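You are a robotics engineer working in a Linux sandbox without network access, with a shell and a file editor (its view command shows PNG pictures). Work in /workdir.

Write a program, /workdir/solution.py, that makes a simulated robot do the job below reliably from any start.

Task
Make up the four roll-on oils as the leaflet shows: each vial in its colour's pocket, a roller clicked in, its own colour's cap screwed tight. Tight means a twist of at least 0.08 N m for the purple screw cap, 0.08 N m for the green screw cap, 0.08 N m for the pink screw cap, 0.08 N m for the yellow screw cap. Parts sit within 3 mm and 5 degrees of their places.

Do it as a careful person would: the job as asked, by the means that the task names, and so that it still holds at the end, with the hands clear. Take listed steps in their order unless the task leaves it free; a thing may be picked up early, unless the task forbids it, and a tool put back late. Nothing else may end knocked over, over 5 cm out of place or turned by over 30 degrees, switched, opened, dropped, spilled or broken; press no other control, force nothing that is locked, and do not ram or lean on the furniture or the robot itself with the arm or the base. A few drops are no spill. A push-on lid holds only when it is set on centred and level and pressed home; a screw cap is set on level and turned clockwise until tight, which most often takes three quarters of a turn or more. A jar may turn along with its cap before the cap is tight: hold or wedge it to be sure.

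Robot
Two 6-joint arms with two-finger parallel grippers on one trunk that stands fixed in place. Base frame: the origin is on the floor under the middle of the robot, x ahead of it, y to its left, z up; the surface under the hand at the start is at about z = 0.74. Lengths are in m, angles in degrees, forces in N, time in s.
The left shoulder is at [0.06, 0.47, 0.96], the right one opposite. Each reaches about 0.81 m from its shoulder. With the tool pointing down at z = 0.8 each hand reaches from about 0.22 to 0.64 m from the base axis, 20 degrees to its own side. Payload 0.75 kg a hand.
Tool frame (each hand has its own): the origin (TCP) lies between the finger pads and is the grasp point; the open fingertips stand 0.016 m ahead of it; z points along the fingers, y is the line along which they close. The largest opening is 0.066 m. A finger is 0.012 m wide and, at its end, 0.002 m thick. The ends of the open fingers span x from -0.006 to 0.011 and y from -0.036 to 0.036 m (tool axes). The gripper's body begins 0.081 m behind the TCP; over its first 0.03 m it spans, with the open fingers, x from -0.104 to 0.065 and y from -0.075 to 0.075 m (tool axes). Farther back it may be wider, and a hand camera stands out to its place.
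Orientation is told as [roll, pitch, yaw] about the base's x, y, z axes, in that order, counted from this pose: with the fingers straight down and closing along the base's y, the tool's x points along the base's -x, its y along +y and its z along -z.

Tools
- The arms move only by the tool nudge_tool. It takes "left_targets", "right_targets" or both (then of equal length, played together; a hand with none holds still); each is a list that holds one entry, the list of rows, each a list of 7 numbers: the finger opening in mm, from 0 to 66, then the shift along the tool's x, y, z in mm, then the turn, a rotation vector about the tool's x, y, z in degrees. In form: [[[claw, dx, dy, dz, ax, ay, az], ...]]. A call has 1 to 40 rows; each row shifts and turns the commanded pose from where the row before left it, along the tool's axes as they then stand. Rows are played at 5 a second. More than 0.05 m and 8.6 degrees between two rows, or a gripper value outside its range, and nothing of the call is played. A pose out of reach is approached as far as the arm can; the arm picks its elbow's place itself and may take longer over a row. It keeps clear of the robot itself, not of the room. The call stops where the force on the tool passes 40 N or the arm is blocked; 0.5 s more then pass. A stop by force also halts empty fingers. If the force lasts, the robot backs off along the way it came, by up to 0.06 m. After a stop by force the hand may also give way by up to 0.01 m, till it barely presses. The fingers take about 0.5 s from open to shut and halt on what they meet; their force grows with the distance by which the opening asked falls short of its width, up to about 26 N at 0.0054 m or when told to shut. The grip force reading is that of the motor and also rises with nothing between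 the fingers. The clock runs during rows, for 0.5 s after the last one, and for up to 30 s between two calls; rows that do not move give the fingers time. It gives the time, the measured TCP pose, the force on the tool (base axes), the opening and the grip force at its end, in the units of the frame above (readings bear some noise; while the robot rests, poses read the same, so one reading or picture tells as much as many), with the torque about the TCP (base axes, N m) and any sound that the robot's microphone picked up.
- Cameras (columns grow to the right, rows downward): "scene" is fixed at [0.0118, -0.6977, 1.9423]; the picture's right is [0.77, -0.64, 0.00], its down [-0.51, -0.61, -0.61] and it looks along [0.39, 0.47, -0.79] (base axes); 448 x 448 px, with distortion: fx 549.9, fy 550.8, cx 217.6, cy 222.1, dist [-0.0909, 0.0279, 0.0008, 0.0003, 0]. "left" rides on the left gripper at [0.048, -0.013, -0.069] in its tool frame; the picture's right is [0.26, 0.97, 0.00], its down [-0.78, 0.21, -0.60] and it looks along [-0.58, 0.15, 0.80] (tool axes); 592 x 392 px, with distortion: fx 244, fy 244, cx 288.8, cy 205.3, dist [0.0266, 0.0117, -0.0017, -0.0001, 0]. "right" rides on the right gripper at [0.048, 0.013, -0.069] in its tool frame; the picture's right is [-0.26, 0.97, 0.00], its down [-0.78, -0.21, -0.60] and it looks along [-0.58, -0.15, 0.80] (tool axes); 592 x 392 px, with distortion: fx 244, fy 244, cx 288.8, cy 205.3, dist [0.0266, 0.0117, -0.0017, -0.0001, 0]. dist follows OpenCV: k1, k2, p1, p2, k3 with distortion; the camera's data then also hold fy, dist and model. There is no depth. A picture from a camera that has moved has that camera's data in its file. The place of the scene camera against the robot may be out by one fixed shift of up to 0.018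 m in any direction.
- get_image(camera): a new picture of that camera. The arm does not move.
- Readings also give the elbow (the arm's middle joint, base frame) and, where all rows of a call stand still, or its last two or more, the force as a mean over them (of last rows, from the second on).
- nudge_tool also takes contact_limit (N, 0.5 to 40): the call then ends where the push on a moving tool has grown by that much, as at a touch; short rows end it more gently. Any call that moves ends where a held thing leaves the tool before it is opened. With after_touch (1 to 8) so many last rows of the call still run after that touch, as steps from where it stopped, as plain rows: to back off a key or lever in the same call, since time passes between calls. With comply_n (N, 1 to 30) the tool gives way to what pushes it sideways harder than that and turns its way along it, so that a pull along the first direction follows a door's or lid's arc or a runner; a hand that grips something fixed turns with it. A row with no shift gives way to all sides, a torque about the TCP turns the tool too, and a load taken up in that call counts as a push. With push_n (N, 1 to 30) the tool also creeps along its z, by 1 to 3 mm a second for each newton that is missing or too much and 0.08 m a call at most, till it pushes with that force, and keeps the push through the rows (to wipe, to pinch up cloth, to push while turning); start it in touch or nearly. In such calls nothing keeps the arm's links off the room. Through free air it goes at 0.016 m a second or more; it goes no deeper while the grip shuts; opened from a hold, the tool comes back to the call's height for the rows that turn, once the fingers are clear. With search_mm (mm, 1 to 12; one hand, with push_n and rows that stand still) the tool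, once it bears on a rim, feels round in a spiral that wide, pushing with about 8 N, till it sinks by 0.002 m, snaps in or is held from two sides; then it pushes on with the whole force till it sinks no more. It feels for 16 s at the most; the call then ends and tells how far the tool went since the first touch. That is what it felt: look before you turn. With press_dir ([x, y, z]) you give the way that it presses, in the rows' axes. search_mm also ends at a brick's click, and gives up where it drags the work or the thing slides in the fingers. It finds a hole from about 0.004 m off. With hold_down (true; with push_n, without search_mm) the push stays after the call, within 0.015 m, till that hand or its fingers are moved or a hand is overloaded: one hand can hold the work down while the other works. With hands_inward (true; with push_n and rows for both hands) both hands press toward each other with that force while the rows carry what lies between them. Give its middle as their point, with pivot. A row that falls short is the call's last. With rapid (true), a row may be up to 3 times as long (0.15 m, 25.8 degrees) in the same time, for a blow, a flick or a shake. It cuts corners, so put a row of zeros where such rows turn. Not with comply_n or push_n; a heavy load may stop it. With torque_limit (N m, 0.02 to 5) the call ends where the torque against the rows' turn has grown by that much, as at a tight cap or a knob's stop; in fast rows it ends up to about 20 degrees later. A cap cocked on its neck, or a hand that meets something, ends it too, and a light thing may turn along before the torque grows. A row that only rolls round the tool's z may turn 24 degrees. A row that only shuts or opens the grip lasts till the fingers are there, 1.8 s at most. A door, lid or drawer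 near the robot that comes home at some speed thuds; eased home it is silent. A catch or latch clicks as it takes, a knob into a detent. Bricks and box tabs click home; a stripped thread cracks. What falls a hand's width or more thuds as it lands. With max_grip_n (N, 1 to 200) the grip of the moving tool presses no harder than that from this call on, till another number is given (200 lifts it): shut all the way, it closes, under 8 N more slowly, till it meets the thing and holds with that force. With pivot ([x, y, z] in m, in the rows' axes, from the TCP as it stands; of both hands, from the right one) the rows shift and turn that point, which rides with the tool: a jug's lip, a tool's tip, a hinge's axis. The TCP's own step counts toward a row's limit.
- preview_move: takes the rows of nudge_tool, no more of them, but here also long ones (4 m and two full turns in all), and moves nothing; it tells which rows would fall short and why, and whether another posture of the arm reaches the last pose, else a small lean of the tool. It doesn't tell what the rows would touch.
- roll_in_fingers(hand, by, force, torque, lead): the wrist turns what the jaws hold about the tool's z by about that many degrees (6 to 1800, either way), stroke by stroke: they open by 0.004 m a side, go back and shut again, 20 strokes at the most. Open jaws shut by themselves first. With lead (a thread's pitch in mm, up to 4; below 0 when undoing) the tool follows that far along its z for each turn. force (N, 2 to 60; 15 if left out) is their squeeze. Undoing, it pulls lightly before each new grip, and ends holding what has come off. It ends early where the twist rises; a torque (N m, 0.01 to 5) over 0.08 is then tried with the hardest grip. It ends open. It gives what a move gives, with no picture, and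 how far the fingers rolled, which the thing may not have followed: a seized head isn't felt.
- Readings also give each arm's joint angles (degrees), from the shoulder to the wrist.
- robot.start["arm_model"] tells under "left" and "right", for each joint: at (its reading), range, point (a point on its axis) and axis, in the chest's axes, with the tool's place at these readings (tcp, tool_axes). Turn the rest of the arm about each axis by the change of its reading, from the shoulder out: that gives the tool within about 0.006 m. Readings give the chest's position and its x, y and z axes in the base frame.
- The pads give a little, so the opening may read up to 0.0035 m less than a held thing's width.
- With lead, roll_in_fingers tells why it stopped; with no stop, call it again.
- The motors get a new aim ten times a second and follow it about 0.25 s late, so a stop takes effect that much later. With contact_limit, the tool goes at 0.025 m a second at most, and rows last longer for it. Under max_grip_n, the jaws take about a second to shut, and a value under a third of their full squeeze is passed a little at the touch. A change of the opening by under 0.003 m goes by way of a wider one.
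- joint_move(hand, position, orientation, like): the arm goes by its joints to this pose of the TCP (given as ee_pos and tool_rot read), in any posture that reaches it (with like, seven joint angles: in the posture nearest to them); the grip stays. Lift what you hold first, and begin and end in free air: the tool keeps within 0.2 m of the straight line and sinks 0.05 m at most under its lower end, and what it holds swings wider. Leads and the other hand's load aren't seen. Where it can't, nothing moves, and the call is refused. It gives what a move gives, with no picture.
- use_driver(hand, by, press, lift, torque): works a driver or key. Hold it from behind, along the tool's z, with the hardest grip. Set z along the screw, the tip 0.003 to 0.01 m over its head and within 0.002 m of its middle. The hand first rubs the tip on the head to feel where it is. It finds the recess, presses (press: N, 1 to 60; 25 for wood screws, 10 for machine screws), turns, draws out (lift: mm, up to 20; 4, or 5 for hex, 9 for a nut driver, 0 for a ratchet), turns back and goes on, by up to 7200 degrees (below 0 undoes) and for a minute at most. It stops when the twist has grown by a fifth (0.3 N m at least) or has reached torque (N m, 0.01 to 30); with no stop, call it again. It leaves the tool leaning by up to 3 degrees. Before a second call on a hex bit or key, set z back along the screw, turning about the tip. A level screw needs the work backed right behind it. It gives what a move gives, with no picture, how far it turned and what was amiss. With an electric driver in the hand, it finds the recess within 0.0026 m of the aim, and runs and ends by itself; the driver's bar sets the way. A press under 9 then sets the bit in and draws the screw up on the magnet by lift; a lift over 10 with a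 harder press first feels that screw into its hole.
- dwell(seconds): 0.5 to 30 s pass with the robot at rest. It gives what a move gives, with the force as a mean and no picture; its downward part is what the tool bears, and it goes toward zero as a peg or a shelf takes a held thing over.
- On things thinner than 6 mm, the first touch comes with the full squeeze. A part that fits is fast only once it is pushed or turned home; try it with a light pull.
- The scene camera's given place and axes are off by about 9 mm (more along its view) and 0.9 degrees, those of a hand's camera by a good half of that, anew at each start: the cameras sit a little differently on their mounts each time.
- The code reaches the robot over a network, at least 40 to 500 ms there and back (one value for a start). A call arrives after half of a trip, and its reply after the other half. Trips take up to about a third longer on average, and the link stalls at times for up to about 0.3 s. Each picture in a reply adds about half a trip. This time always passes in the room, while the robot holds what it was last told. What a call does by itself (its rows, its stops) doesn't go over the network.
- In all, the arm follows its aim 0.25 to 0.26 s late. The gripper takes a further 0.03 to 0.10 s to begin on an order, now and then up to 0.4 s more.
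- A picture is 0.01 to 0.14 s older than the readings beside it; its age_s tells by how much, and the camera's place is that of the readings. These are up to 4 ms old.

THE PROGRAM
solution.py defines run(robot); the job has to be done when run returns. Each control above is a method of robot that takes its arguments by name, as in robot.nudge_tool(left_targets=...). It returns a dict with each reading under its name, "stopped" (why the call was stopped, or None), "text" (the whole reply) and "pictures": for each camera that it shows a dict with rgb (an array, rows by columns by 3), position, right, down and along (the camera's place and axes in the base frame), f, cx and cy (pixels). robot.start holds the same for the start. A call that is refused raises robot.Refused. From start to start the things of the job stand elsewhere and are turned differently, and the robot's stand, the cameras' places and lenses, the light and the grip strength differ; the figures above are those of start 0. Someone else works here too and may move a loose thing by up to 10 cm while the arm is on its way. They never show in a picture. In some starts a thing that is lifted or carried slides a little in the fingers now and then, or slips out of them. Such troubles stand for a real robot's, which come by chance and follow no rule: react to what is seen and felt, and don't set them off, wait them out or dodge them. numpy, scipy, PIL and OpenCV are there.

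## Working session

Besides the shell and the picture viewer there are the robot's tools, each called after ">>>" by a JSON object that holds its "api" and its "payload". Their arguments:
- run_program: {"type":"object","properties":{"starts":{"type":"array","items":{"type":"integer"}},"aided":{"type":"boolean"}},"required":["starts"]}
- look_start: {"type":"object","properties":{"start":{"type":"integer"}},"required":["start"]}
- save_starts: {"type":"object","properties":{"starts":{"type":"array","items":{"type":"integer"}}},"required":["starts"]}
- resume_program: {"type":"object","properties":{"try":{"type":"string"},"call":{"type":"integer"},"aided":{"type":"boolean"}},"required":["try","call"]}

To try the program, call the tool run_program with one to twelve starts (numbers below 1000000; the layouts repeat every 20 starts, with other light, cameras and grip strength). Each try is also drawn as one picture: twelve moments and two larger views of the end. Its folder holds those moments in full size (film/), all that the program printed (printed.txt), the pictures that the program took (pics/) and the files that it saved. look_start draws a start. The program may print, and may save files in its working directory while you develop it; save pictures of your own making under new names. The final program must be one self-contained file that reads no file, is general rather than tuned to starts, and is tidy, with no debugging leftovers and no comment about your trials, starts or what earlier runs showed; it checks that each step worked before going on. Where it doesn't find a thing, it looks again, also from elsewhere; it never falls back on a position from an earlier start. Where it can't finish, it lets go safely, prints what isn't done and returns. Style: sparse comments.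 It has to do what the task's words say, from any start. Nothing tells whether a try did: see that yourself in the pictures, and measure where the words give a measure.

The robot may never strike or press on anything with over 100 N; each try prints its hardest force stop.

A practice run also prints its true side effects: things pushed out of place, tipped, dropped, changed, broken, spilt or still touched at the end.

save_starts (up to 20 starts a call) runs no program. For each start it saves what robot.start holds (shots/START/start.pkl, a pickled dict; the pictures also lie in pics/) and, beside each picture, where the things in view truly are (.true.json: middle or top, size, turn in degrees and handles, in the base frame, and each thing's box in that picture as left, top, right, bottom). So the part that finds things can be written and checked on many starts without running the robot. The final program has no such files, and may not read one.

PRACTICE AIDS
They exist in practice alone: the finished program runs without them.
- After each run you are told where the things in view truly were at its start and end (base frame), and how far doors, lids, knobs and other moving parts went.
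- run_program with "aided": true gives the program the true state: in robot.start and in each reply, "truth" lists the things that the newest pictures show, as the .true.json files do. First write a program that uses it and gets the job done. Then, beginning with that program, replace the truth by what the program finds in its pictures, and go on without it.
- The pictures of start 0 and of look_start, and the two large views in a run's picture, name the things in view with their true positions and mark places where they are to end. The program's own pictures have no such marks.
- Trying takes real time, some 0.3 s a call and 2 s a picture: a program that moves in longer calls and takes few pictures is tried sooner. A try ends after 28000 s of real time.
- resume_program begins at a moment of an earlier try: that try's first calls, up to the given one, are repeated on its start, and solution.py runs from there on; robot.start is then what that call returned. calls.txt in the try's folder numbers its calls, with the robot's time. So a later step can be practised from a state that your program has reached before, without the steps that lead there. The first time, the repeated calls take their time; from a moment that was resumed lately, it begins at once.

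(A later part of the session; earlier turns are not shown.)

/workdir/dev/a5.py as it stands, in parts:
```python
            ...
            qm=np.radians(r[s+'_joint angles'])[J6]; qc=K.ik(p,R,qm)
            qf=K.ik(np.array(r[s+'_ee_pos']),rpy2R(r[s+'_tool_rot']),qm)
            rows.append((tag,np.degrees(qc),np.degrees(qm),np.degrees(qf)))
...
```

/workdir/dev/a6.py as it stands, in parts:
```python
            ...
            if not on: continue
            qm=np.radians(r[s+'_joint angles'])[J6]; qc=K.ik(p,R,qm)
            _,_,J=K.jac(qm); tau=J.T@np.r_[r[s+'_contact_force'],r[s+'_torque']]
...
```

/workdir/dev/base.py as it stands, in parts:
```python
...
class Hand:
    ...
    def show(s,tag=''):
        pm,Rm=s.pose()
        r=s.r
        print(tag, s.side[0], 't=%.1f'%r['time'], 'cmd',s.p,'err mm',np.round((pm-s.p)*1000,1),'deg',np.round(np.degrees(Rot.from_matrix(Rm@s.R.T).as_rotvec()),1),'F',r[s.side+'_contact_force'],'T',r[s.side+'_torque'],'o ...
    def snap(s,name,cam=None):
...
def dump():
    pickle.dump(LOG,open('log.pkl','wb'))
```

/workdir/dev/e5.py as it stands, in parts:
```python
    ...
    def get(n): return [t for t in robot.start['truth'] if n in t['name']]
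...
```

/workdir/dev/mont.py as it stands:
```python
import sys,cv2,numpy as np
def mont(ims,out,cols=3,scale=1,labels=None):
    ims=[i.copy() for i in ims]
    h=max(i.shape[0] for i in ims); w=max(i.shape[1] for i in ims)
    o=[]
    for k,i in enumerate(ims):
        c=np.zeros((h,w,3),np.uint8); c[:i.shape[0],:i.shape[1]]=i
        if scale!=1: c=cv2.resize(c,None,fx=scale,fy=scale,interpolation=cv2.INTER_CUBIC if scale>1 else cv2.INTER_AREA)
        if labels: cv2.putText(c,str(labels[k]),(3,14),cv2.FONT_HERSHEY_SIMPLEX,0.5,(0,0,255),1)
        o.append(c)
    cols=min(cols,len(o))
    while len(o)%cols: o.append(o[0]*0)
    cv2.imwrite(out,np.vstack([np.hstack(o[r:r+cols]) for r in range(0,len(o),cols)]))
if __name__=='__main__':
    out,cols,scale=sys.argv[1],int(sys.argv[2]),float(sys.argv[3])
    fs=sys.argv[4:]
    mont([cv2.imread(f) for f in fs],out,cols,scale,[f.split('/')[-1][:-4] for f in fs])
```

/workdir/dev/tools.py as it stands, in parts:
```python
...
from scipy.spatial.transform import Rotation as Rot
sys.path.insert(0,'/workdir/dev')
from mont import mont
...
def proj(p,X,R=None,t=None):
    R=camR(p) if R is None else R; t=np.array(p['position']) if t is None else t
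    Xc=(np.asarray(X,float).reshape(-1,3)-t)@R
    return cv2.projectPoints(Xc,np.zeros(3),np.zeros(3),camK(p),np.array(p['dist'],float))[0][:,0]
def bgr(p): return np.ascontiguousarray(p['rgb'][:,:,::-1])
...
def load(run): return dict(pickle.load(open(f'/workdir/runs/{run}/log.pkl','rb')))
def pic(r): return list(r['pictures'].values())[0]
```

View /workdir/my/a.png

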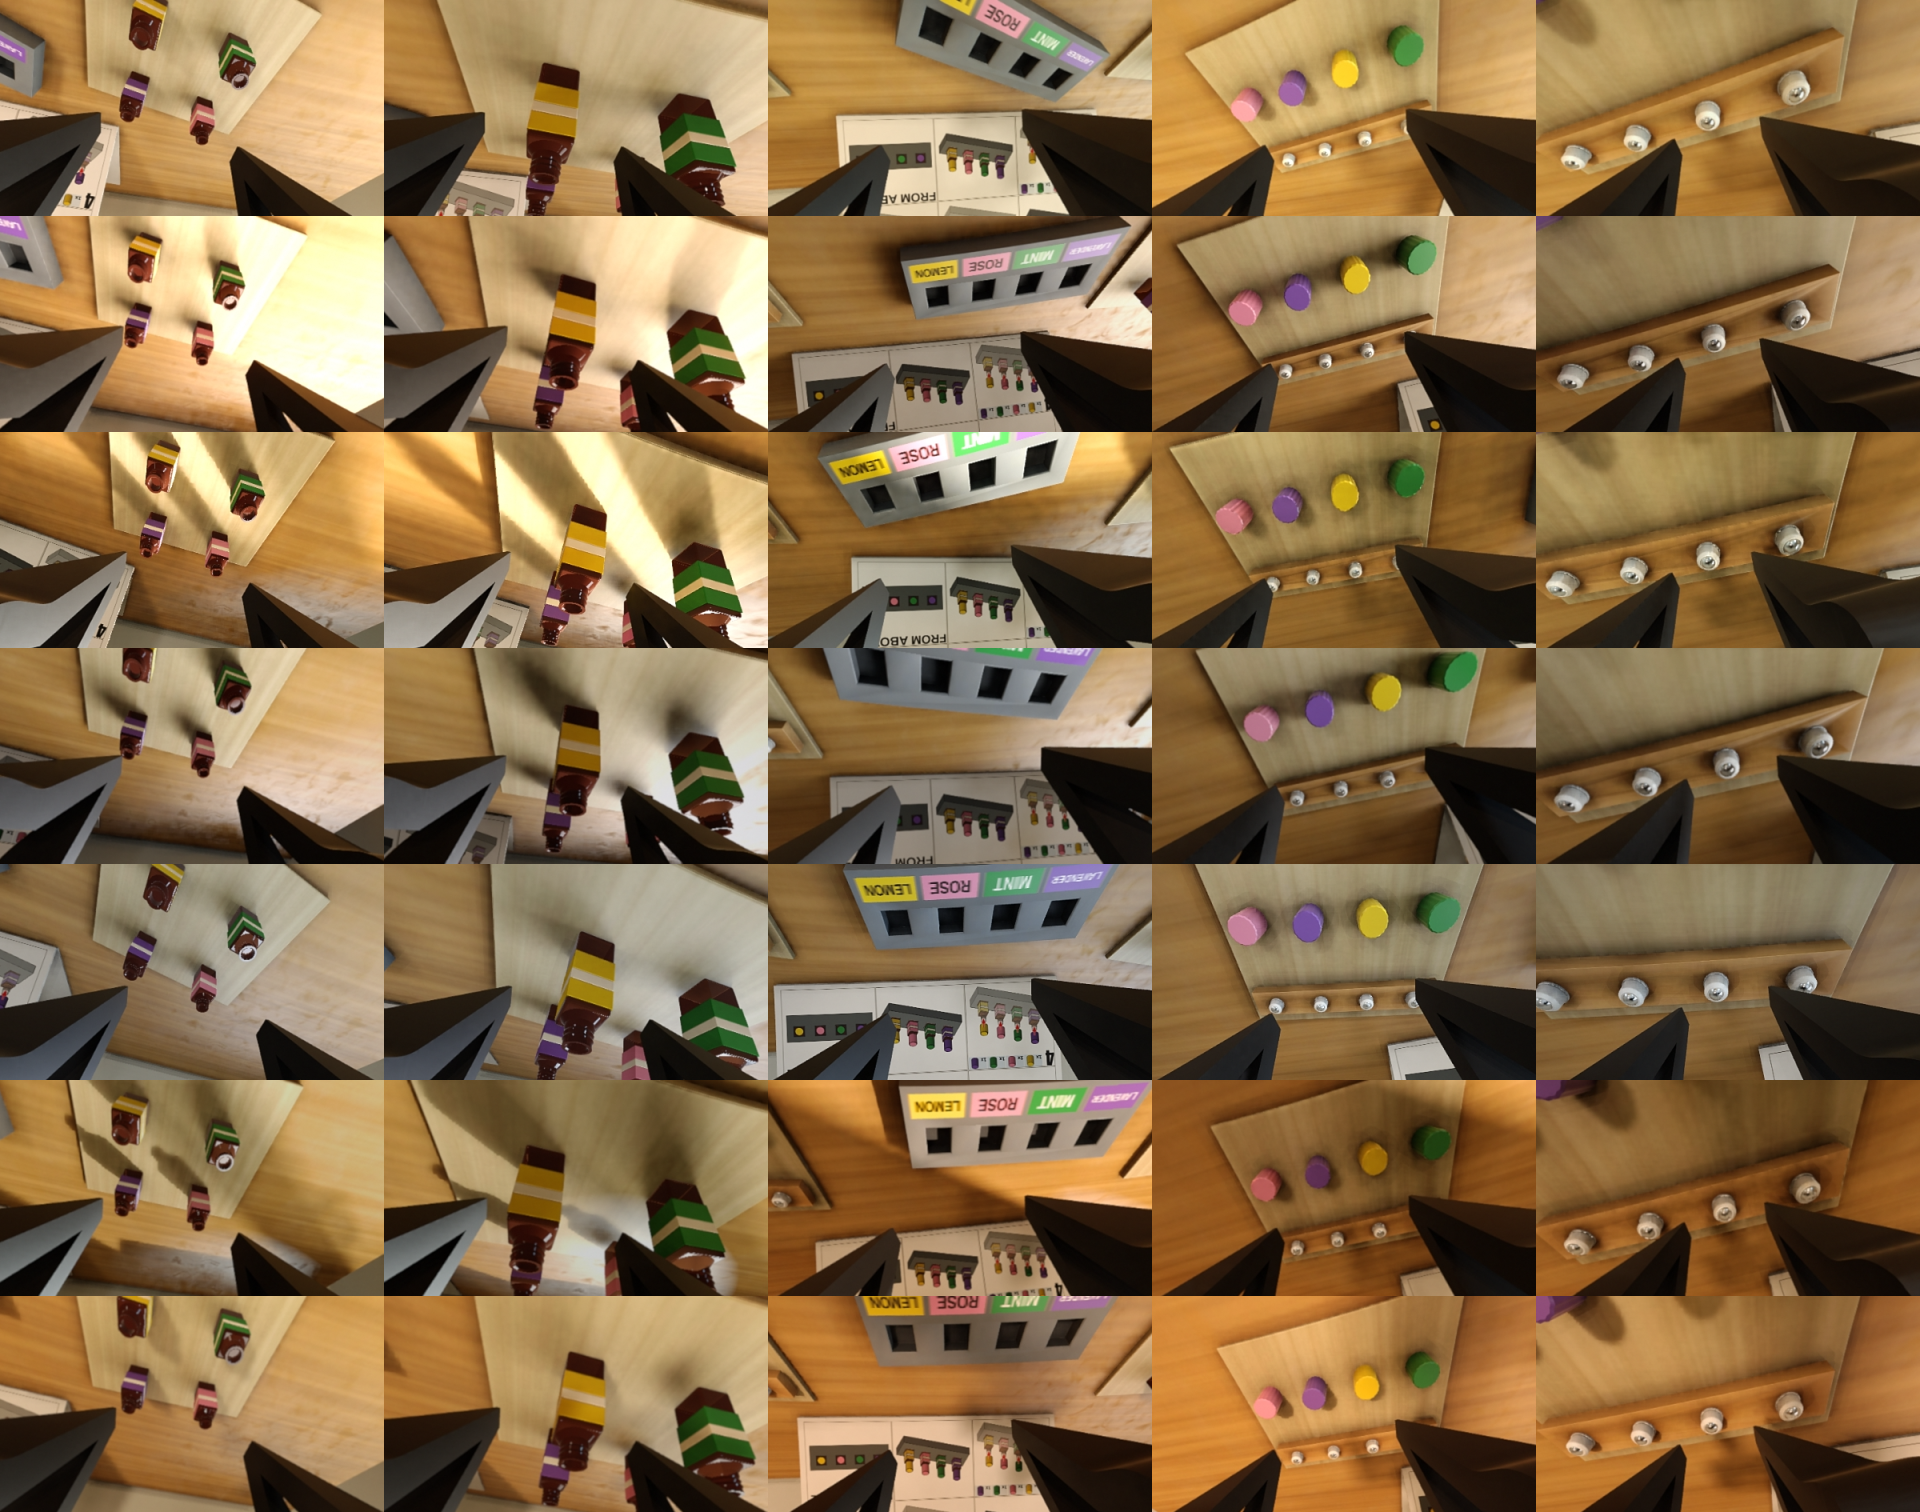

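```bash
cd /workdir; cat > dev/p1_math.py <<'EOF'
"""Makes up four roll-on oils: vials into their pockets, rollers clicked in, caps screwed tight."""
import cv2
import numpy as np
from scipy.spatial.transform import Rotation

MM = 1e-3
DEG = np.pi / 180
X, Y, Z = np.eye(3)
DOWN = np.diag([-1.0, 1.0, -1.0])
COLOURS = ("purple", "green", "pink", "yellow")


class Trouble(Exception):
    pass


# ---------------------------------------------------------------- poses

def skew(w):
    return np.array([[0, -w[2], w[1]], [w[2], 0, -w[0]], [-w[1], w[0], 0]])


def rot(w):
    angle = np.linalg.norm(w)
    if angle < 1e-12:
        return np.eye(3)
    k = skew(w) / angle
    return np.eye(3) + np.sin(angle) * k + (1 - np.cos(angle)) * k @ k


def rotvec(R):
    return Rotation.from_matrix(R).as_rotvec()


def unit(v):
    return v / np.maximum(np.linalg.norm(v, axis=-1, keepdims=True), 1e-12)


def pose(p=(0, 0, 0), R=np.eye(3)):
    T = np.eye(4)
    T[:3, :3], T[:3, 3] = R, p
    return T


def inv(T):
    return pose(-T[:3, :3].T @ T[:3, 3], T[:3, :3].T)


def apply(T, points):
    return np.asarray(points) @ T[:3, :3].T + T[:3, 3]


def shifted(T, d):
    return pose(T[:3, 3] + d, T[:3, :3])


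def stepped(T, step):
    return pose(T[:3, 3] + step[:3], rot(step[3:]) @ T[:3, :3])


def gap(A, B):
    """The step that takes pose A to pose B."""
    return np.r_[B[:3, 3] - A[:3, 3], rotvec(B[:3, :3] @ A[:3, :3].T)]


def heading(v):
    return np.arctan2(v[1], v[0])


def wrap(angle, period=2 * np.pi):
    return (angle + period / 2) % period - period / 2


def upright(p, yaw=0.0):
    return pose(p, rot(Z * yaw))


def lean_of(T):
    return np.arccos(np.clip(T[2, 2], -1, 1))


def hand_pose(p, yaw, tilt=0.0):
    """Fingers down, then tipped forward by tilt towards the heading yaw."""
    return pose(p, rot(Z * yaw) @ rot(-Y * tilt) @ DOWN)


EOF
cat > dev/p2_shapes.py <<'EOF'
# ---------------------------------------------------------------- shapes

TABLE, BOARD, BAR, BLOCK_TOP = 0.740, 0.748, 0.762, 0.768
POCKETS = {c: np.array([54 * (i - 1.5), 8, 0]) * MM for i, c in enumerate(COLOURS)}
POCKET_DEPTH = 22 * MM
VIAL_HEIGHT, CAP_HEIGHT = 72 * MM, 30 * MM
VIAL_BAND = np.array([14.0, 27.5, 32.5, 46.0]) * MM

ANY, DARKER, BRIGHTER = np.zeros(3), -unit(np.ones(3)), unit(np.ones(3))
WHITER = unit(np.array([0.0, 0.4, 1.0]))


def edges(points, along, inward, contrast):
    """Rows of: point, direction of the edge, direction to its inner side, that side's colour step."""
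    return np.hstack(np.broadcast_arrays(points, unit(along), inward, contrast))


def line(a, b, count, inward, contrast=ANY, trim=0.08):
    a, b = np.asarray(a, float), np.asarray(b, float)
    return edges(a + np.linspace(trim, 1 - trim, count)[:, None] * (b - a), b - a, inward, contrast)


def frame(centre, half_x, half_y, counts, contrast):
    rows = []
    for side in (-1, 1):
        for across, along, count in ((Y * half_y, X * half_x, counts[0]), (X * half_x, Y * half_y, counts[1])):
            middle = centre + side * across
            rows.append(line(middle - along, middle + along, count, -side * unit(across), contrast))
    return np.vstack(rows)


def ring(radius, z, half=0.0):
    """A circle, or with half a square of that half width with corners of that radius (mm)."""
    a = (np.arange(32) + 0.5) * np.pi / 16
    out = np.stack([np.cos(a), np.sin(a)], 1)
    xy = radius * out + (half - radius if half else 0) * np.sign(out)
    return np.c_[xy, np.full(len(a), z)] * MM


def solid(*rings):
    return np.vstack([ring(*r) for r in rings])


def outline(solids, eye, contrasts, spacing):
    """The outline of a union of convex solids as seen from eye."""
    look = unit(solids[0].mean(0) - eye)
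    right = unit(np.cross(look, [0.31, 0.77, 0.56]))
    axes = np.stack([right, np.cross(look, right), look], 1)

    def flat(points):
        c = (points - eye) @ axes
        return 1000 * c[:, :2] / c[:, 2:]

    hulls = [s[cv2.convexHull(flat(s).astype(np.float32), returnPoints=False)[:, 0]] for s in solids]
    rows = []
    for hull, contrast in zip(hulls, contrasts):
        steps = np.roll(hull, -1, 0) - hull
        lengths = np.linalg.norm(steps, axis=1)
        ends = np.cumsum(lengths)
        at = np.arange(spacing / 2, ends[-1], spacing)
        i = np.searchsorted(ends, at)
        points = hull[i] + steps[i] * (1 - (ends[i] - at) / lengths[i])[:, None]
        keep, seen = np.ones(len(points), bool), flat(points)
        for other in hulls:
            if other is not hull:
                corners = flat(other)
                sides = unit(np.roll(corners, -1, 0) - corners)
                d = seen[:, None] - corners
                keep &= (sides[:, 0] * d[..., 1] - sides[:, 1] * d[..., 0]).min(1) < -1
        rows.append(edges(points, steps[i], hull.mean(0) - points, contrast)[keep])
    return np.vstack(rows)


class Block:
    """Origin in the middle of the top, x towards the yellow pocket, the labels at -y."""
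    solids = [np.array([[x, y, z] for x in (-112, 112) for y in (-36, 36) for z in (-28, 0)]) * MM]
    model = np.vstack(
        [frame(np.zeros(3), 112 * MM, 36 * MM, (30, 10), ANY)]
        + [frame(p - Z * 1.2 * MM, 12.5 * MM, 12.5 * MM, (7, 7), DARKER) for p in POCKETS.values()]
        + [frame(p + np.array([0, -30, 0.5]) * MM, 24.5 * MM, 9 * MM, (10, 5), ANY) for p in POCKETS.values()])

    def edges(self, eye):
        return self.model


class Vial:
    """Origin in the middle of the foot, the faces square to x and y."""
    solids = [solid((1.5, 0.3, 12), (1.5, 52, 12), (8, 59)), solid((8, 59), (8, 72))]

    def edges(self, eye):
        rows = [outline(self.solids, eye, (ANY, DARKER), 2 * MM)]
        for out in (X, Y, -X, -Y):
            if unit(eye - out * 12 * MM - Z * 30 * MM) @ out > 0.2:
                half = np.cross(Z, out) * 11 * MM
                for z, up, contrast in zip(VIAL_BAND, (1, 1, -1, -1), (BRIGHTER, WHITER, WHITER, BRIGHTER)):
                    middle = out * 12.2 * MM + Z * z
                    rows.append(line(middle - half, middle + half, 8, Z * up, contrast))
        return np.vstack(rows)


def finger_edges(opening):
    """Straight edges of both fingers in the tool frame: the tip, the inner and the outer flank."""
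    rows = []
    for side in (-1, 1):
        near, far, root, back = finger_corners(opening, side)[:4]
        rows += [line(near, far, 8, Y * side, trim=0.2), line(far, root, 24, Y * side, trim=0.04),
                 line(near, back, 18, -X, trim=0.1)]
    return np.vstack(rows)


def finger_corners(opening, side):
    corners = np.array([[8.79, 0.27, 15.3], [-1.2, -0.11, 14.23], [-20.92, 5.49, -40], [14.5, 15.3, -15],
                        [17, 6, -40]]) * MM
    return (corners + Y * opening / 2) * [1, side, 1]


EOF
cat > dev/p3_view.py <<'EOF'
# ---------------------------------------------------------------- pictures

class Lens:
    def __init__(self, picture):
        self.focal = np.array([picture["f"], picture.get("fy", picture["f"])])
        self.centre = np.array([picture["cx"], picture["cy"]])
        self.dist = np.array(picture.get("dist", np.zeros(5)), float)

    def project(self, points):
        x, y = np.moveaxis(np.clip(points[..., :2] / np.maximum(points[..., 2:], 1e-4), -9, 9), -1, 0)
        k1, k2, p1, p2, k3 = self.dist
        r2 = x * x + y * y
        gain = 1 + r2 * (k1 + r2 * (k2 + r2 * k3))
        return np.stack([x * gain + 2 * p1 * x * y + p2 * (r2 + 2 * x * x),
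                         y * gain + 2 * p2 * x * y + p1 * (r2 + 2 * y * y)], -1) * self.focal + self.centre

    def slopes(self, points):
        at = self.project(points)
        return at, np.stack([self.project(points + d * 1e-5) - at for d in (X, Y, Z)], -1) / 1e-5


def sample(image, at):
    flat = at.reshape(-1, 2).astype(np.float32)
    padded = np.vstack([flat, np.zeros((-len(flat) % 256, 2), np.float32)]).reshape(-1, 256, 2)
    values = cv2.remap(image, padded, None, cv2.INTER_LINEAR, borderMode=cv2.BORDER_REPLICATE)
    return values.reshape(-1, *image.shape[2:])[:len(flat)].reshape(*at.shape[:-1], *image.shape[2:])


def camera_pose(picture):
    u, _, v = np.linalg.svd(np.stack([picture["right"], picture["down"], picture["along"]], 1))
    return pose(picture["position"], u @ v)


def spread(shift, height, tilt, yaw):
    """Standard deviations of a pose (mm, degrees) as an information matrix."""
    return np.diag(np.r_[np.array([shift, shift, height]) * MM, np.array([tilt, tilt, yaw]) * DEG] ** -2.0)


class Fit:
    def __init__(self, T, hits, seen, information):
        self.pose, self.hits, self.seen, self.information = T, hits, seen, information
        self.share = hits / max(seen, 1)

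    def good(self, hits, share):
        return self.hits >= hits and self.share >= share


class View:
    """A hand camera's picture. All places are in the base frame as the calibrated arm sees it."""
    EDGE_NOISE = 0.7

    def __init__(self, arm, picture, joints, opening):
        self.arm, self.joints, self.opening = arm, joints, opening
        self.lens = Lens(picture)
        self.image = cv2.GaussianBlur(picture["rgb"].astype(np.float32), (0, 0), 0.7)
        self.size = np.array(self.image.shape[1::-1])

    @property
    def tool(self):
        return self.arm.true_pose(self.joints)

    @property
    def camera(self):
        return self.tool @ self.arm.mount

    def project(self, points):
        return self.lens.project(apply(inv(self.camera), points))

    def mask(self, covers=()):
        """Where the fingers, or the solids of these (shape, pose) pairs, hide the scene."""
        mask = np.zeros(self.image.shape[:2], np.uint8)
        to_camera = inv(self.arm.mount)
        clouds = []
        for side in (-1, 1):
            near, far, root, back, brace = finger_corners(self.opening, side)
            knuckle = np.array([[23, 0, -28], [23, 0, -50], [-20, 0, -60]]) * MM + Y * side * (self.opening / 2 + 8 * MM)
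            clouds += [apply(to_camera, [near, far, far + (root - far) * 1.4, near + (back - near) * 1.6, brace]),
                       apply(to_camera, np.vstack([knuckle, knuckle + Y * side * 50 * MM]))]
        clouds += [apply(inv(self.camera) @ T, s) for shape, T in covers for s in shape.solids]
        for cloud in clouds:
            cloud = cloud[cloud[:, 2] > 5 * MM]
            if len(cloud) > 2:
                cloud[:, :2] = np.clip(cloud[:, :2], -1.6 * cloud[:, 2:], 1.6 * cloud[:, 2:])
                cv2.fillConvexPoly(mask, cv2.convexHull(self.lens.project(cloud).round().astype(np.int32)), 1)
        return cv2.dilate(mask, np.ones((5, 5), np.uint8))

    def free(self, at, mask):
        inside = ((at > 2) & (at < self.size - 3)).all(-1)
        pixel = np.clip(at, 0, self.size - 1).round().astype(int)
        return inside & (mask[pixel[..., 1], pixel[..., 0]] == 0)

    def match(self, model, T, radius, mask):
        """Seeks each model edge across its picture. T takes the model to the camera."""
        points, R = apply(T, model[:, :3]), T[:3, :3]
        at, slopes = self.lens.slopes(points)
        along = unit(np.einsum("nij,nj->ni", slopes, model[:, 3:6] @ R.T))
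        normal = along[:, ::-1] * [-1, 1]
        normal *= np.sign(np.einsum("ni,nij,nj->n", normal, slopes, model[:, 6:9] @ R.T) + 1e-12)[:, None]
        seen = self.free(at, mask) & (points[:, 2] > 15 * MM)
        steps = np.arange(-radius - 1, radius + 1.01, 0.5)
        across = at[:, None] + steps[:, None] * normal[:, None]
        profile = sum(sample(self.image, across + k * along[:, None]) for k in (-1, 0, 1)) / 3
        change, steps = profile[:, 2:] - profile[:, :-2], steps[1:-1]
        strength = np.linalg.norm(change, axis=2)
        strength *= np.einsum("nsc,nc->ns", change, model[:, 9:]) >= 0
        peak = (strength[:, 1:-1] >= strength[:, 2:]) & (strength[:, 1:-1] > strength[:, :-2])
        peak &= self.free(across[:, 2:-2], mask)
        best = (peak * np.sqrt(strength[:, 1:-1]) * np.exp(-0.5 * (steps[1:-1] / radius) ** 2)).argmax(1) + 1
        rows = np.arange(len(best))
        a, b, c = (strength[rows, best + k] for k in (-1, 0, 1))
        offset = steps[best] + 0.5 * np.clip(0.5 * (a - c) / np.minimum(a - 2 * b + c, -1e-6), -1, 1)
        found = seen & peak[rows, best - 1] & (b > 4)
        return offset, np.einsum("ni,nij->nj", normal, slopes), found, seen

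    def fit(self, shape, guess, prior, mask, radii=(6, 4, 3, 2, 2), start=None, above=-1.0):
        """Fits a shape's pose to the picture's edges. Edges under the height above are hidden."""
        camera = self.camera
        T = guess if start is None else start
        for radius in radii:
            model = shape.edges(apply(inv(T), camera[:3, 3]))
            model = model[apply(T, model[:, :3])[:, 2] > above]
            if len(model) < 6:
                return Fit(guess, 0, 0, np.zeros((6, 6)))
            offset, slope, found, seen = self.match(model, inv(camera) @ T, radius, mask)
            slope = slope[found] @ camera[:3, :3].T
            J = np.hstack([slope, np.cross(model[found, :3] @ T[:3, :3].T, slope)])
            step, back, offset = np.zeros(6), gap(T, guess), offset[found]
            for width in (2.0, 1.0, 1.0, 1.0):
                weight = 1 / (1 + ((offset - J @ step) / (width * max(0.5, radius / 4))) ** 2) / self.EDGE_NOISE ** 2
                information = J.T @ (J * weight[:, None])
                step = np.linalg.solve(information + prior, J.T @ (weight * offset) + prior @ back)
            T = stepped(T, step)
        return Fit(T, int((np.abs(offset - J @ step) < 0.8).sum()), int(seen.sum()), information)


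def calibrate_mount(views, nominal):
    """The camera's true pose on the hand, from where it sees the fingers at several openings."""
    prior = spread(6, 6, 0.7, 0.7)
    best = (0, nominal)
    for dx in (0, -5, 5, -10, 10):
        for dy in (0, -4, 4, -8, 8):
            mount, slack = shifted(nominal, np.array([dx, dy, 0]) * MM), np.zeros(len(views))
            for radius in (12, 8, 5, 3, 2, 2):
                rows, offsets, count = [], [], 0
                for k, view in enumerate(views):
                    model = finger_edges(view.opening + slack[k])
                    clear = np.zeros(view.image.shape[:2], np.uint8)
                    offset, slope, found, seen = view.match(model, inv(mount), radius, clear)
                    slope = slope @ mount[:3, :3].T
                    widen = np.outer(slope[:, 1] * np.sign(model[:, 1]) / 2, np.eye(len(views))[k])
                    rows.append(np.hstack([-slope, -np.cross(model[:, :3] - mount[:3, 3], slope), widen])[found])
                    offsets.append(offset[found])
                    count += seen.sum()
                J, offset = np.vstack(rows), np.concatenate(offsets)
                held = np.diag(np.r_[np.diag(prior), np.full(len(views), (0.12 * MM) ** -2)])
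                step = np.zeros(J.shape[1])
                for _ in range(4):
                    weight = 1 / (1 + ((offset - J @ step) / max(0.4, radius / 4)) ** 2) / 0.4 ** 2
                    step = np.linalg.solve(J.T @ (J * weight[:, None]) + held,
                                           J.T @ (weight * offset) + held @ np.r_[gap(mount, nominal), -slack])
                mount, slack = stepped(mount, step[:6]), slack + step[6:]
            share = (np.abs(offset - J @ step) < 0.7).sum() / count
            if share > best[0]:
                best = (share, mount)
            if share > 0.9:
                return best
    return best


EOF
cat > dev/p4_arm.py <<'EOF'
# ---------------------------------------------------------------- arms

JOINTS = [0, 1, 3, 4, 5, 6]


class Chain:
    """Kinematics of one arm in the frame of its readings."""

    def __init__(self, start, side):
        model, chest = start["arm_model"][side], np.array(start["chest position"])
        self.at = np.radians(model["at"])[JOINTS]
        self.limits = np.radians(model["range"])[JOINTS]
        self.points = np.array(model["point"])[JOINTS] + chest
        self.axes = unit(np.array(model["axis"])[JOINTS])
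        u, _, v = np.linalg.svd(np.array(model["tool_axes"]).T)
        self.tool = pose(model["tcp"] + chest, u @ v)
        self.shoulder = self.points[1]

    def forward(self, joints):
        R, t, axes, points = np.eye(3), np.zeros(3), [], []
        for axis, point, angle in zip(self.axes, self.points, joints - self.at):
            axes.append(R @ axis)
            points.append(R @ point + t)
            turn = rot(axis * angle)
            R, t = R @ turn, t + R @ (point - turn @ point)
        T = pose(t, R) @ self.tool
        return T, np.vstack([np.cross(axes, T[:3, 3] - points).T, np.transpose(axes)])

    def solve(self, T, joints):
        for _ in range(50):
            now, J = self.forward(joints)
            miss = gap(now, T)
            if np.abs(miss).max() < 2e-6:
                return joints
            step = np.linalg.solve(J.T @ J + 1e-7 * np.eye(6), J.T @ miss)
            joints = joints + step * min(1, 0.3 / np.abs(step).max())
        return None
EOF
cat > dev/off.py <<'EOF'
import sys,pickle,json,glob,os
sys.path.insert(0,'/workdir/dev')
from tools import bgr,zoom,mont,load,pic
for f in sorted(glob.glob('/workdir/dev/p[1-9]_*.py')): exec(compile(open(f).read(),f,'exec'))
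np.set_printoptions(precision=2, suppress=True, linewidth=200)
class OffArm:
    def __init__(s,start,side):
        s.side=side; s.chain=Chain(start,side); s.offsets=np.zeros(6)
        T=pose(start[side+'_ee_pos'],Rotation.from_euler('xyz',start[side+'_tool_rot'],degrees=True).as_matrix()@DOWN)
        s.given=inv(T)@camera_pose(start['pictures'][side]); s.mount=s.given
    def true_pose(s,q): return s.chain.forward(q+s.offsets)[0]
    def view(s,r):
        p=r['pictures'][s.side]; q=s.chain.solve(camera_pose(p)@inv(s.given),np.radians(r[s.side+'_joint angles'])[JOINTS])
        v=View(s,p,q,r[s.side+'_opening']); v.bgr=bgr(p); return v
def draw(v,items,mask=None,s=2,box=None):
    o=v.bgr.copy()
    if mask is not None: o[(mask>0)&(cv2.erode(mask,np.ones((3,3)))==0)]=(255,255,0)
    o=cv2.resize(o,None,fx=s,fy=s,interpolation=cv2.INTER_CUBIC)
    for sh,T in items:
        for q in v.project(apply(T,sh.edges(apply(inv(T),v.camera[:3,3]))[:,:3])):
            if abs(q).max()<2000: cv2.circle(o,tuple(((q+.5)*s-.5).round().astype(int)),1,(255,0,0),-1)
    if box is not None:
        x0,y0,x1,y1=[int(b) for b in box]; o=o[max(0,y0)*s:y1*s,max(0,x0)*s:x1*s]
    return o
def show(g): return np.r_[g[:3]/MM,g[3:]/DEG].round(2)
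def truth(r,n): return [t for t in r['truth'] if n in t['name']]
EOF
cat > dev/a8.py <<'EOF'
exec(open('/workdir/dev/off.py').read())
import time
M={};ims=[]
for s in (0,3,9,10,13,15,17):
    L=load(f'007_start{s}')
    for side,ns in(('left',('Lf66','Lf42')),('right',('Rt','Rf42'))):
        A=OffArm(L['start'],side); t=time.time()
        sh,m=calibrate_mount([A.view(L[n]) for n in ns],A.given)
        ns2=('Lv','Lv1','Lv2') if side=='left' else ('Rb','Rc','Rr')
        sh2,m2=calibrate_mount([A.view(L[n]) for n in ns2],A.given)
        print(s,side,round(sh,2),show(gap(A.given,m)),round(sh2,2),show(gap(m,m2)),round(time.time()-t,1)); M[s,side]=m; A.mount=m
        if s==0:
            for n in ns: v=A.view(L[n]); ims.append(draw(v,[],v.mask(),1))
    v=A.view(L['Rb']); t=truth(L['start'],'block')[0]; G=upright(np.array(t['centre'])+Z*.014,t['yaw']*DEG)
    f=max((v.fit(Block(),G,spread(10,10,3,3),v.mask(),(10,8,6,4,3,2,2),start=shifted(G,np.array([a,b,0])*MM)) for a in(-8,0,8) for b in(-8,0,8)),key=lambda f:f.hits)
    print('   block',f.hits,f.seen,show(gap(G,f.pose)),show(np.sqrt(np.diag(np.linalg.inv(f.information)))))
pickle.dump(M,open('my/M.pkl','wb'))
L=load('005_start8'); st=pickle.load(open('shots/8/start.pkl','rb')); A=OffArm(st,'right'); 
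def v8(g):
    v=View(A,pic(L['g%d'%g]),A.chain.at,g*MM); v.bgr=bgr(pic(L['g%d'%g])); return v
A.mount=calibrate_mount([v8(66),v8(36)],A.given)[1]
for g in(24,14): v=v8(g); ims.append(draw(v,[],v.mask(),1))
mont(ims,'my/a.png',3,.9)
EOF
python dev/a8.py
```

```text
0 left 1.0 [ 3.76  5.12  1.11 -0.23 -0.28 -0.64] 0.99 [ 0.04 -0.13 -0.16 -0.06  0.01 -0.03] 0.4
0 right 1.0 [-0.2  -0.93  3.46  0.   -0.79  0.39] 0.99 [ 0.03  0.06 -0.07  0.03 -0.    0.02] 0.2
   block 186 269 [ -3.75 -13.1   -4.52   2.08   4.47  -0.82] [0.19 0.11 0.46 0.26 0.35 0.1 ]
3 left 1.0 [ 1.1  -3.01 -2.51  0.18 -0.03 -0.62] 0.98 [ 0.14 -0.35  0.1  -0.15 -0.12 -0.11] 0.3
3 right 1.0 [ 3.82 -0.35  0.62  0.51 -0.9  -0.11] 0.97 [ 0.04 -0.   -0.04  0.01 -0.01 -0.01] 0.1
   block 186 312 [ -4.87 -14.34   4.94   0.31   5.81   2.21] [0.24 0.14 0.37 0.2  0.23 0.12]
9 left 0.98 [ 7.04 -5.31 -4.55 -0.38 -0.72 -0.77] 0.97 [ 0.08 -0.21 -0.18 -0.06 -0.02 -0.06] 1.0
9 right 1.0 [ 1.02  2.37 -2.34 -0.58 -0.04  0.45] 0.97 [ 0.01  0.08  0.01  0.03 -0.02  0.04] 0.1
   block 208 251 [-2.23 -0.8   0.87  0.23  0.56  0.45] [0.11 0.1  0.22 0.17 0.25 0.09]
10 left 0.9 [ 3.29 -0.37 -9.54 -0.23 -0.08  0.01] 0.81 [ 0.47 -0.14 -0.44 -0.05 -0.15  0.02] 1.4
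10 right 0.96 [-2.73 -8.81  5.31 -0.3  -0.68  0.22] 0.98 [-0.03  0.07 -0.22  0.04  0.11  0.02] 0.4
   block 168 177 [ 4.72  2.93  1.8  -0.96 -2.03  2.03] [0.11 0.11 0.24 0.18 0.36 0.1 ]
13 left 0.97 [ 2.84 -5.88  5.96  0.41 -0.37  0.09] 0.99 [-0.14 -0.09  0.05 -0.02  0.05 -0.05] 0.5
13 right 0.98 [ 0.81 -4.15  6.06 -0.04 -0.12  0.08] 0.98 [ 0.19  0.03 -0.17  0.01 -0.07  0.  ] 0.2
   block 182 285 [ 1.18 -2.77 -5.12  3.9  -1.11 -2.98] [0.14 0.23 0.28 0.29 0.25 0.14]
15 left 0.96 [ 4.95  4.58  2.52  0.02  0.13 -1.11] 0.99 [ 0.04 -0.15 -0.42 -0.04  0.13 -0.02] 0.8
15 right 0.96 [ 4.83 -2.06 -1.14  0.44 -0.19  0.48] 0.92 [-0.14  0.26 -0.09  0.09  0.09  0.15] 0.2
   block 289 299 [ 4.77  6.12  4.06 -1.23 -3.62  2.  ] [0.12 0.09 0.23 0.13 0.23 0.07]
17 left 0.96 [ 0.72 -1.85  1.39 -0.83 -0.29 -0.36] 0.97 [-0.21 -0.13  0.1  -0.06  0.08 -0.06] 0.1
17 right 0.99 [ 9.02  2.72 -6.41 -0.16 -0.05  0.66] 0.99 [-0.08  0.03  0.22  0.01 -0.03  0.04] 1.0
   block 214 222 [-6.08 -6.49 -3.9   1.62  3.92 -2.41] [0.1  0.09 0.21 0.16 0.24 0.08]
```

View /workdir/my/a.png

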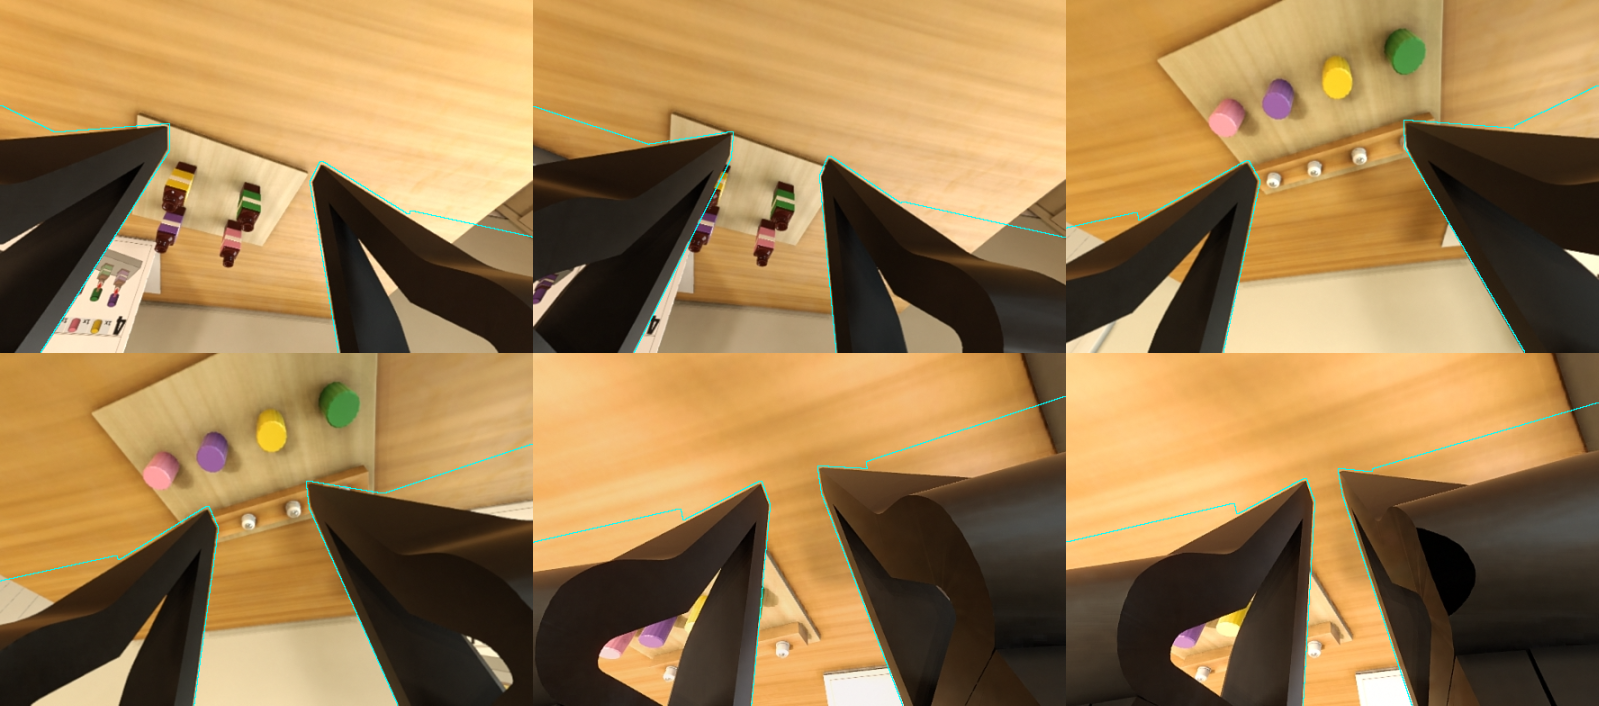

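```bash
cd /workdir; sed -i 's/\[\[23, 0, -28\], \[23, 0, -50\], \[-20, 0, -60\]\]/[[21, 0, -28], [21, 0, -50], [-20, 0, -60]]/' dev/p3_view.py; cat > dev/a9.py <<'EOF'
exec(open('/workdir/dev/off.py').read())
M=pickle.load(open('my/M.pkl','rb'))
rng=np.random.default_rng(0)
def multi(v,sh,G,prior,n=25,sd=6,tl=2):
    m=v.mask()
    return max((v.fit(sh,G,prior,m,(8,6,4,3,2,2),start=stepped(G,rng.normal(size=6)*np.r_[[sd*MM]*3,[tl*DEG]*3])) for _ in range(n)),key=lambda f:f.hits)
class Cap:
    solids=[solid((11.5,0),(11.5,29.2),(10.7,30))]
    def edges(s,eye): return outline(s.solids,eye,(ANY,),1.5*MM)
class Roller:
    solids=[solid((7.5,0),(7.5,1.3)),solid((6.75,1.3),(6.75,9.5),(4.8,12.3),(2,13.6))]
    def edges(s,eye): return outline(s.solids,eye,(WHITER,WHITER),1*MM)
ims=[]
for s in (0,9,13,17):
    L=load(f'007_start{s}')
    A=OffArm(L['start'],'left'); A.mount=M[s,'left']
    v=A.view(L['Lv2']); t=truth(L['start'],'lemon')[0]; G=upright(np.array(t['centre'])-Z*.036,t['yaw']*DEG)
    f=multi(v,Vial(),G,spread(8,8,4,4)); c=v.project(apply(f.pose,Z*.04))
    print(s,f.hits,f.seen,show(gap(G,f.pose))); ims.append(draw(v,[(Vial(),f.pose)],None,4,(c[0]-55,c[1]-75,c[0]+55,c[1]+75)))
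    if s in(0,13):
        A=OffArm(L['start'],'right'); A.mount=M[s,'right']; o=[]
        for n,sh,t,z in(('Rc',Cap(),truth(L['start'],'yellow')[0],.748),('Rr',Roller(),truth(L['start'],'ball')[1],.762)):
            v=A.view(L[n]); G=upright([*t['centre'][:2],z]); f=multi(v,sh,G,spread(8,8,3,1)); c=v.project(apply(f.pose,Z*.01))
            print(s,f.hits,f.seen,show(gap(G,f.pose)))
            o.append(draw(v,[(sh,f.pose)],None,4,(c[0]-55,c[1]-35,c[0]+55,c[1]+45)) if n=='Rc' else draw(v,[(sh,f.pose)],None,8,(c[0]-27,c[1]-19,c[0]+28,c[1]+19)))
        w=min(x.shape[1] for x in o); ims.append(np.vstack([x[:,:w] for x in o]))
mont(ims,'my/a.png',3,1)
EOF
python dev/a9.py
```

```text
0 91 148 [ 0.86  2.4   0.41 -0.72 -2.81  3.3 ]
0 86 87 [-3.13 -3.24  0.48  0.66  1.56 -0.03]
0 64 64 [-4.34 -3.96  2.17 -0.47 -1.29  0.02]
9 84 145 [ 4.16  5.14 -4.16 -0.14 12.01 -2.36]
13 79 145 [ 2.09  3.37 -2.89  1.2  10.38 -6.02]
13 87 87 [-0.47  0.24  0.23  0.83 -1.21 -0.05]
13 64 64 [-1.78 -1.3   2.34  1.48 -0.88  0.03]
17 74 143 [ 0.16  3.11 -5.23 -4.64 11.79 -2.35]
```

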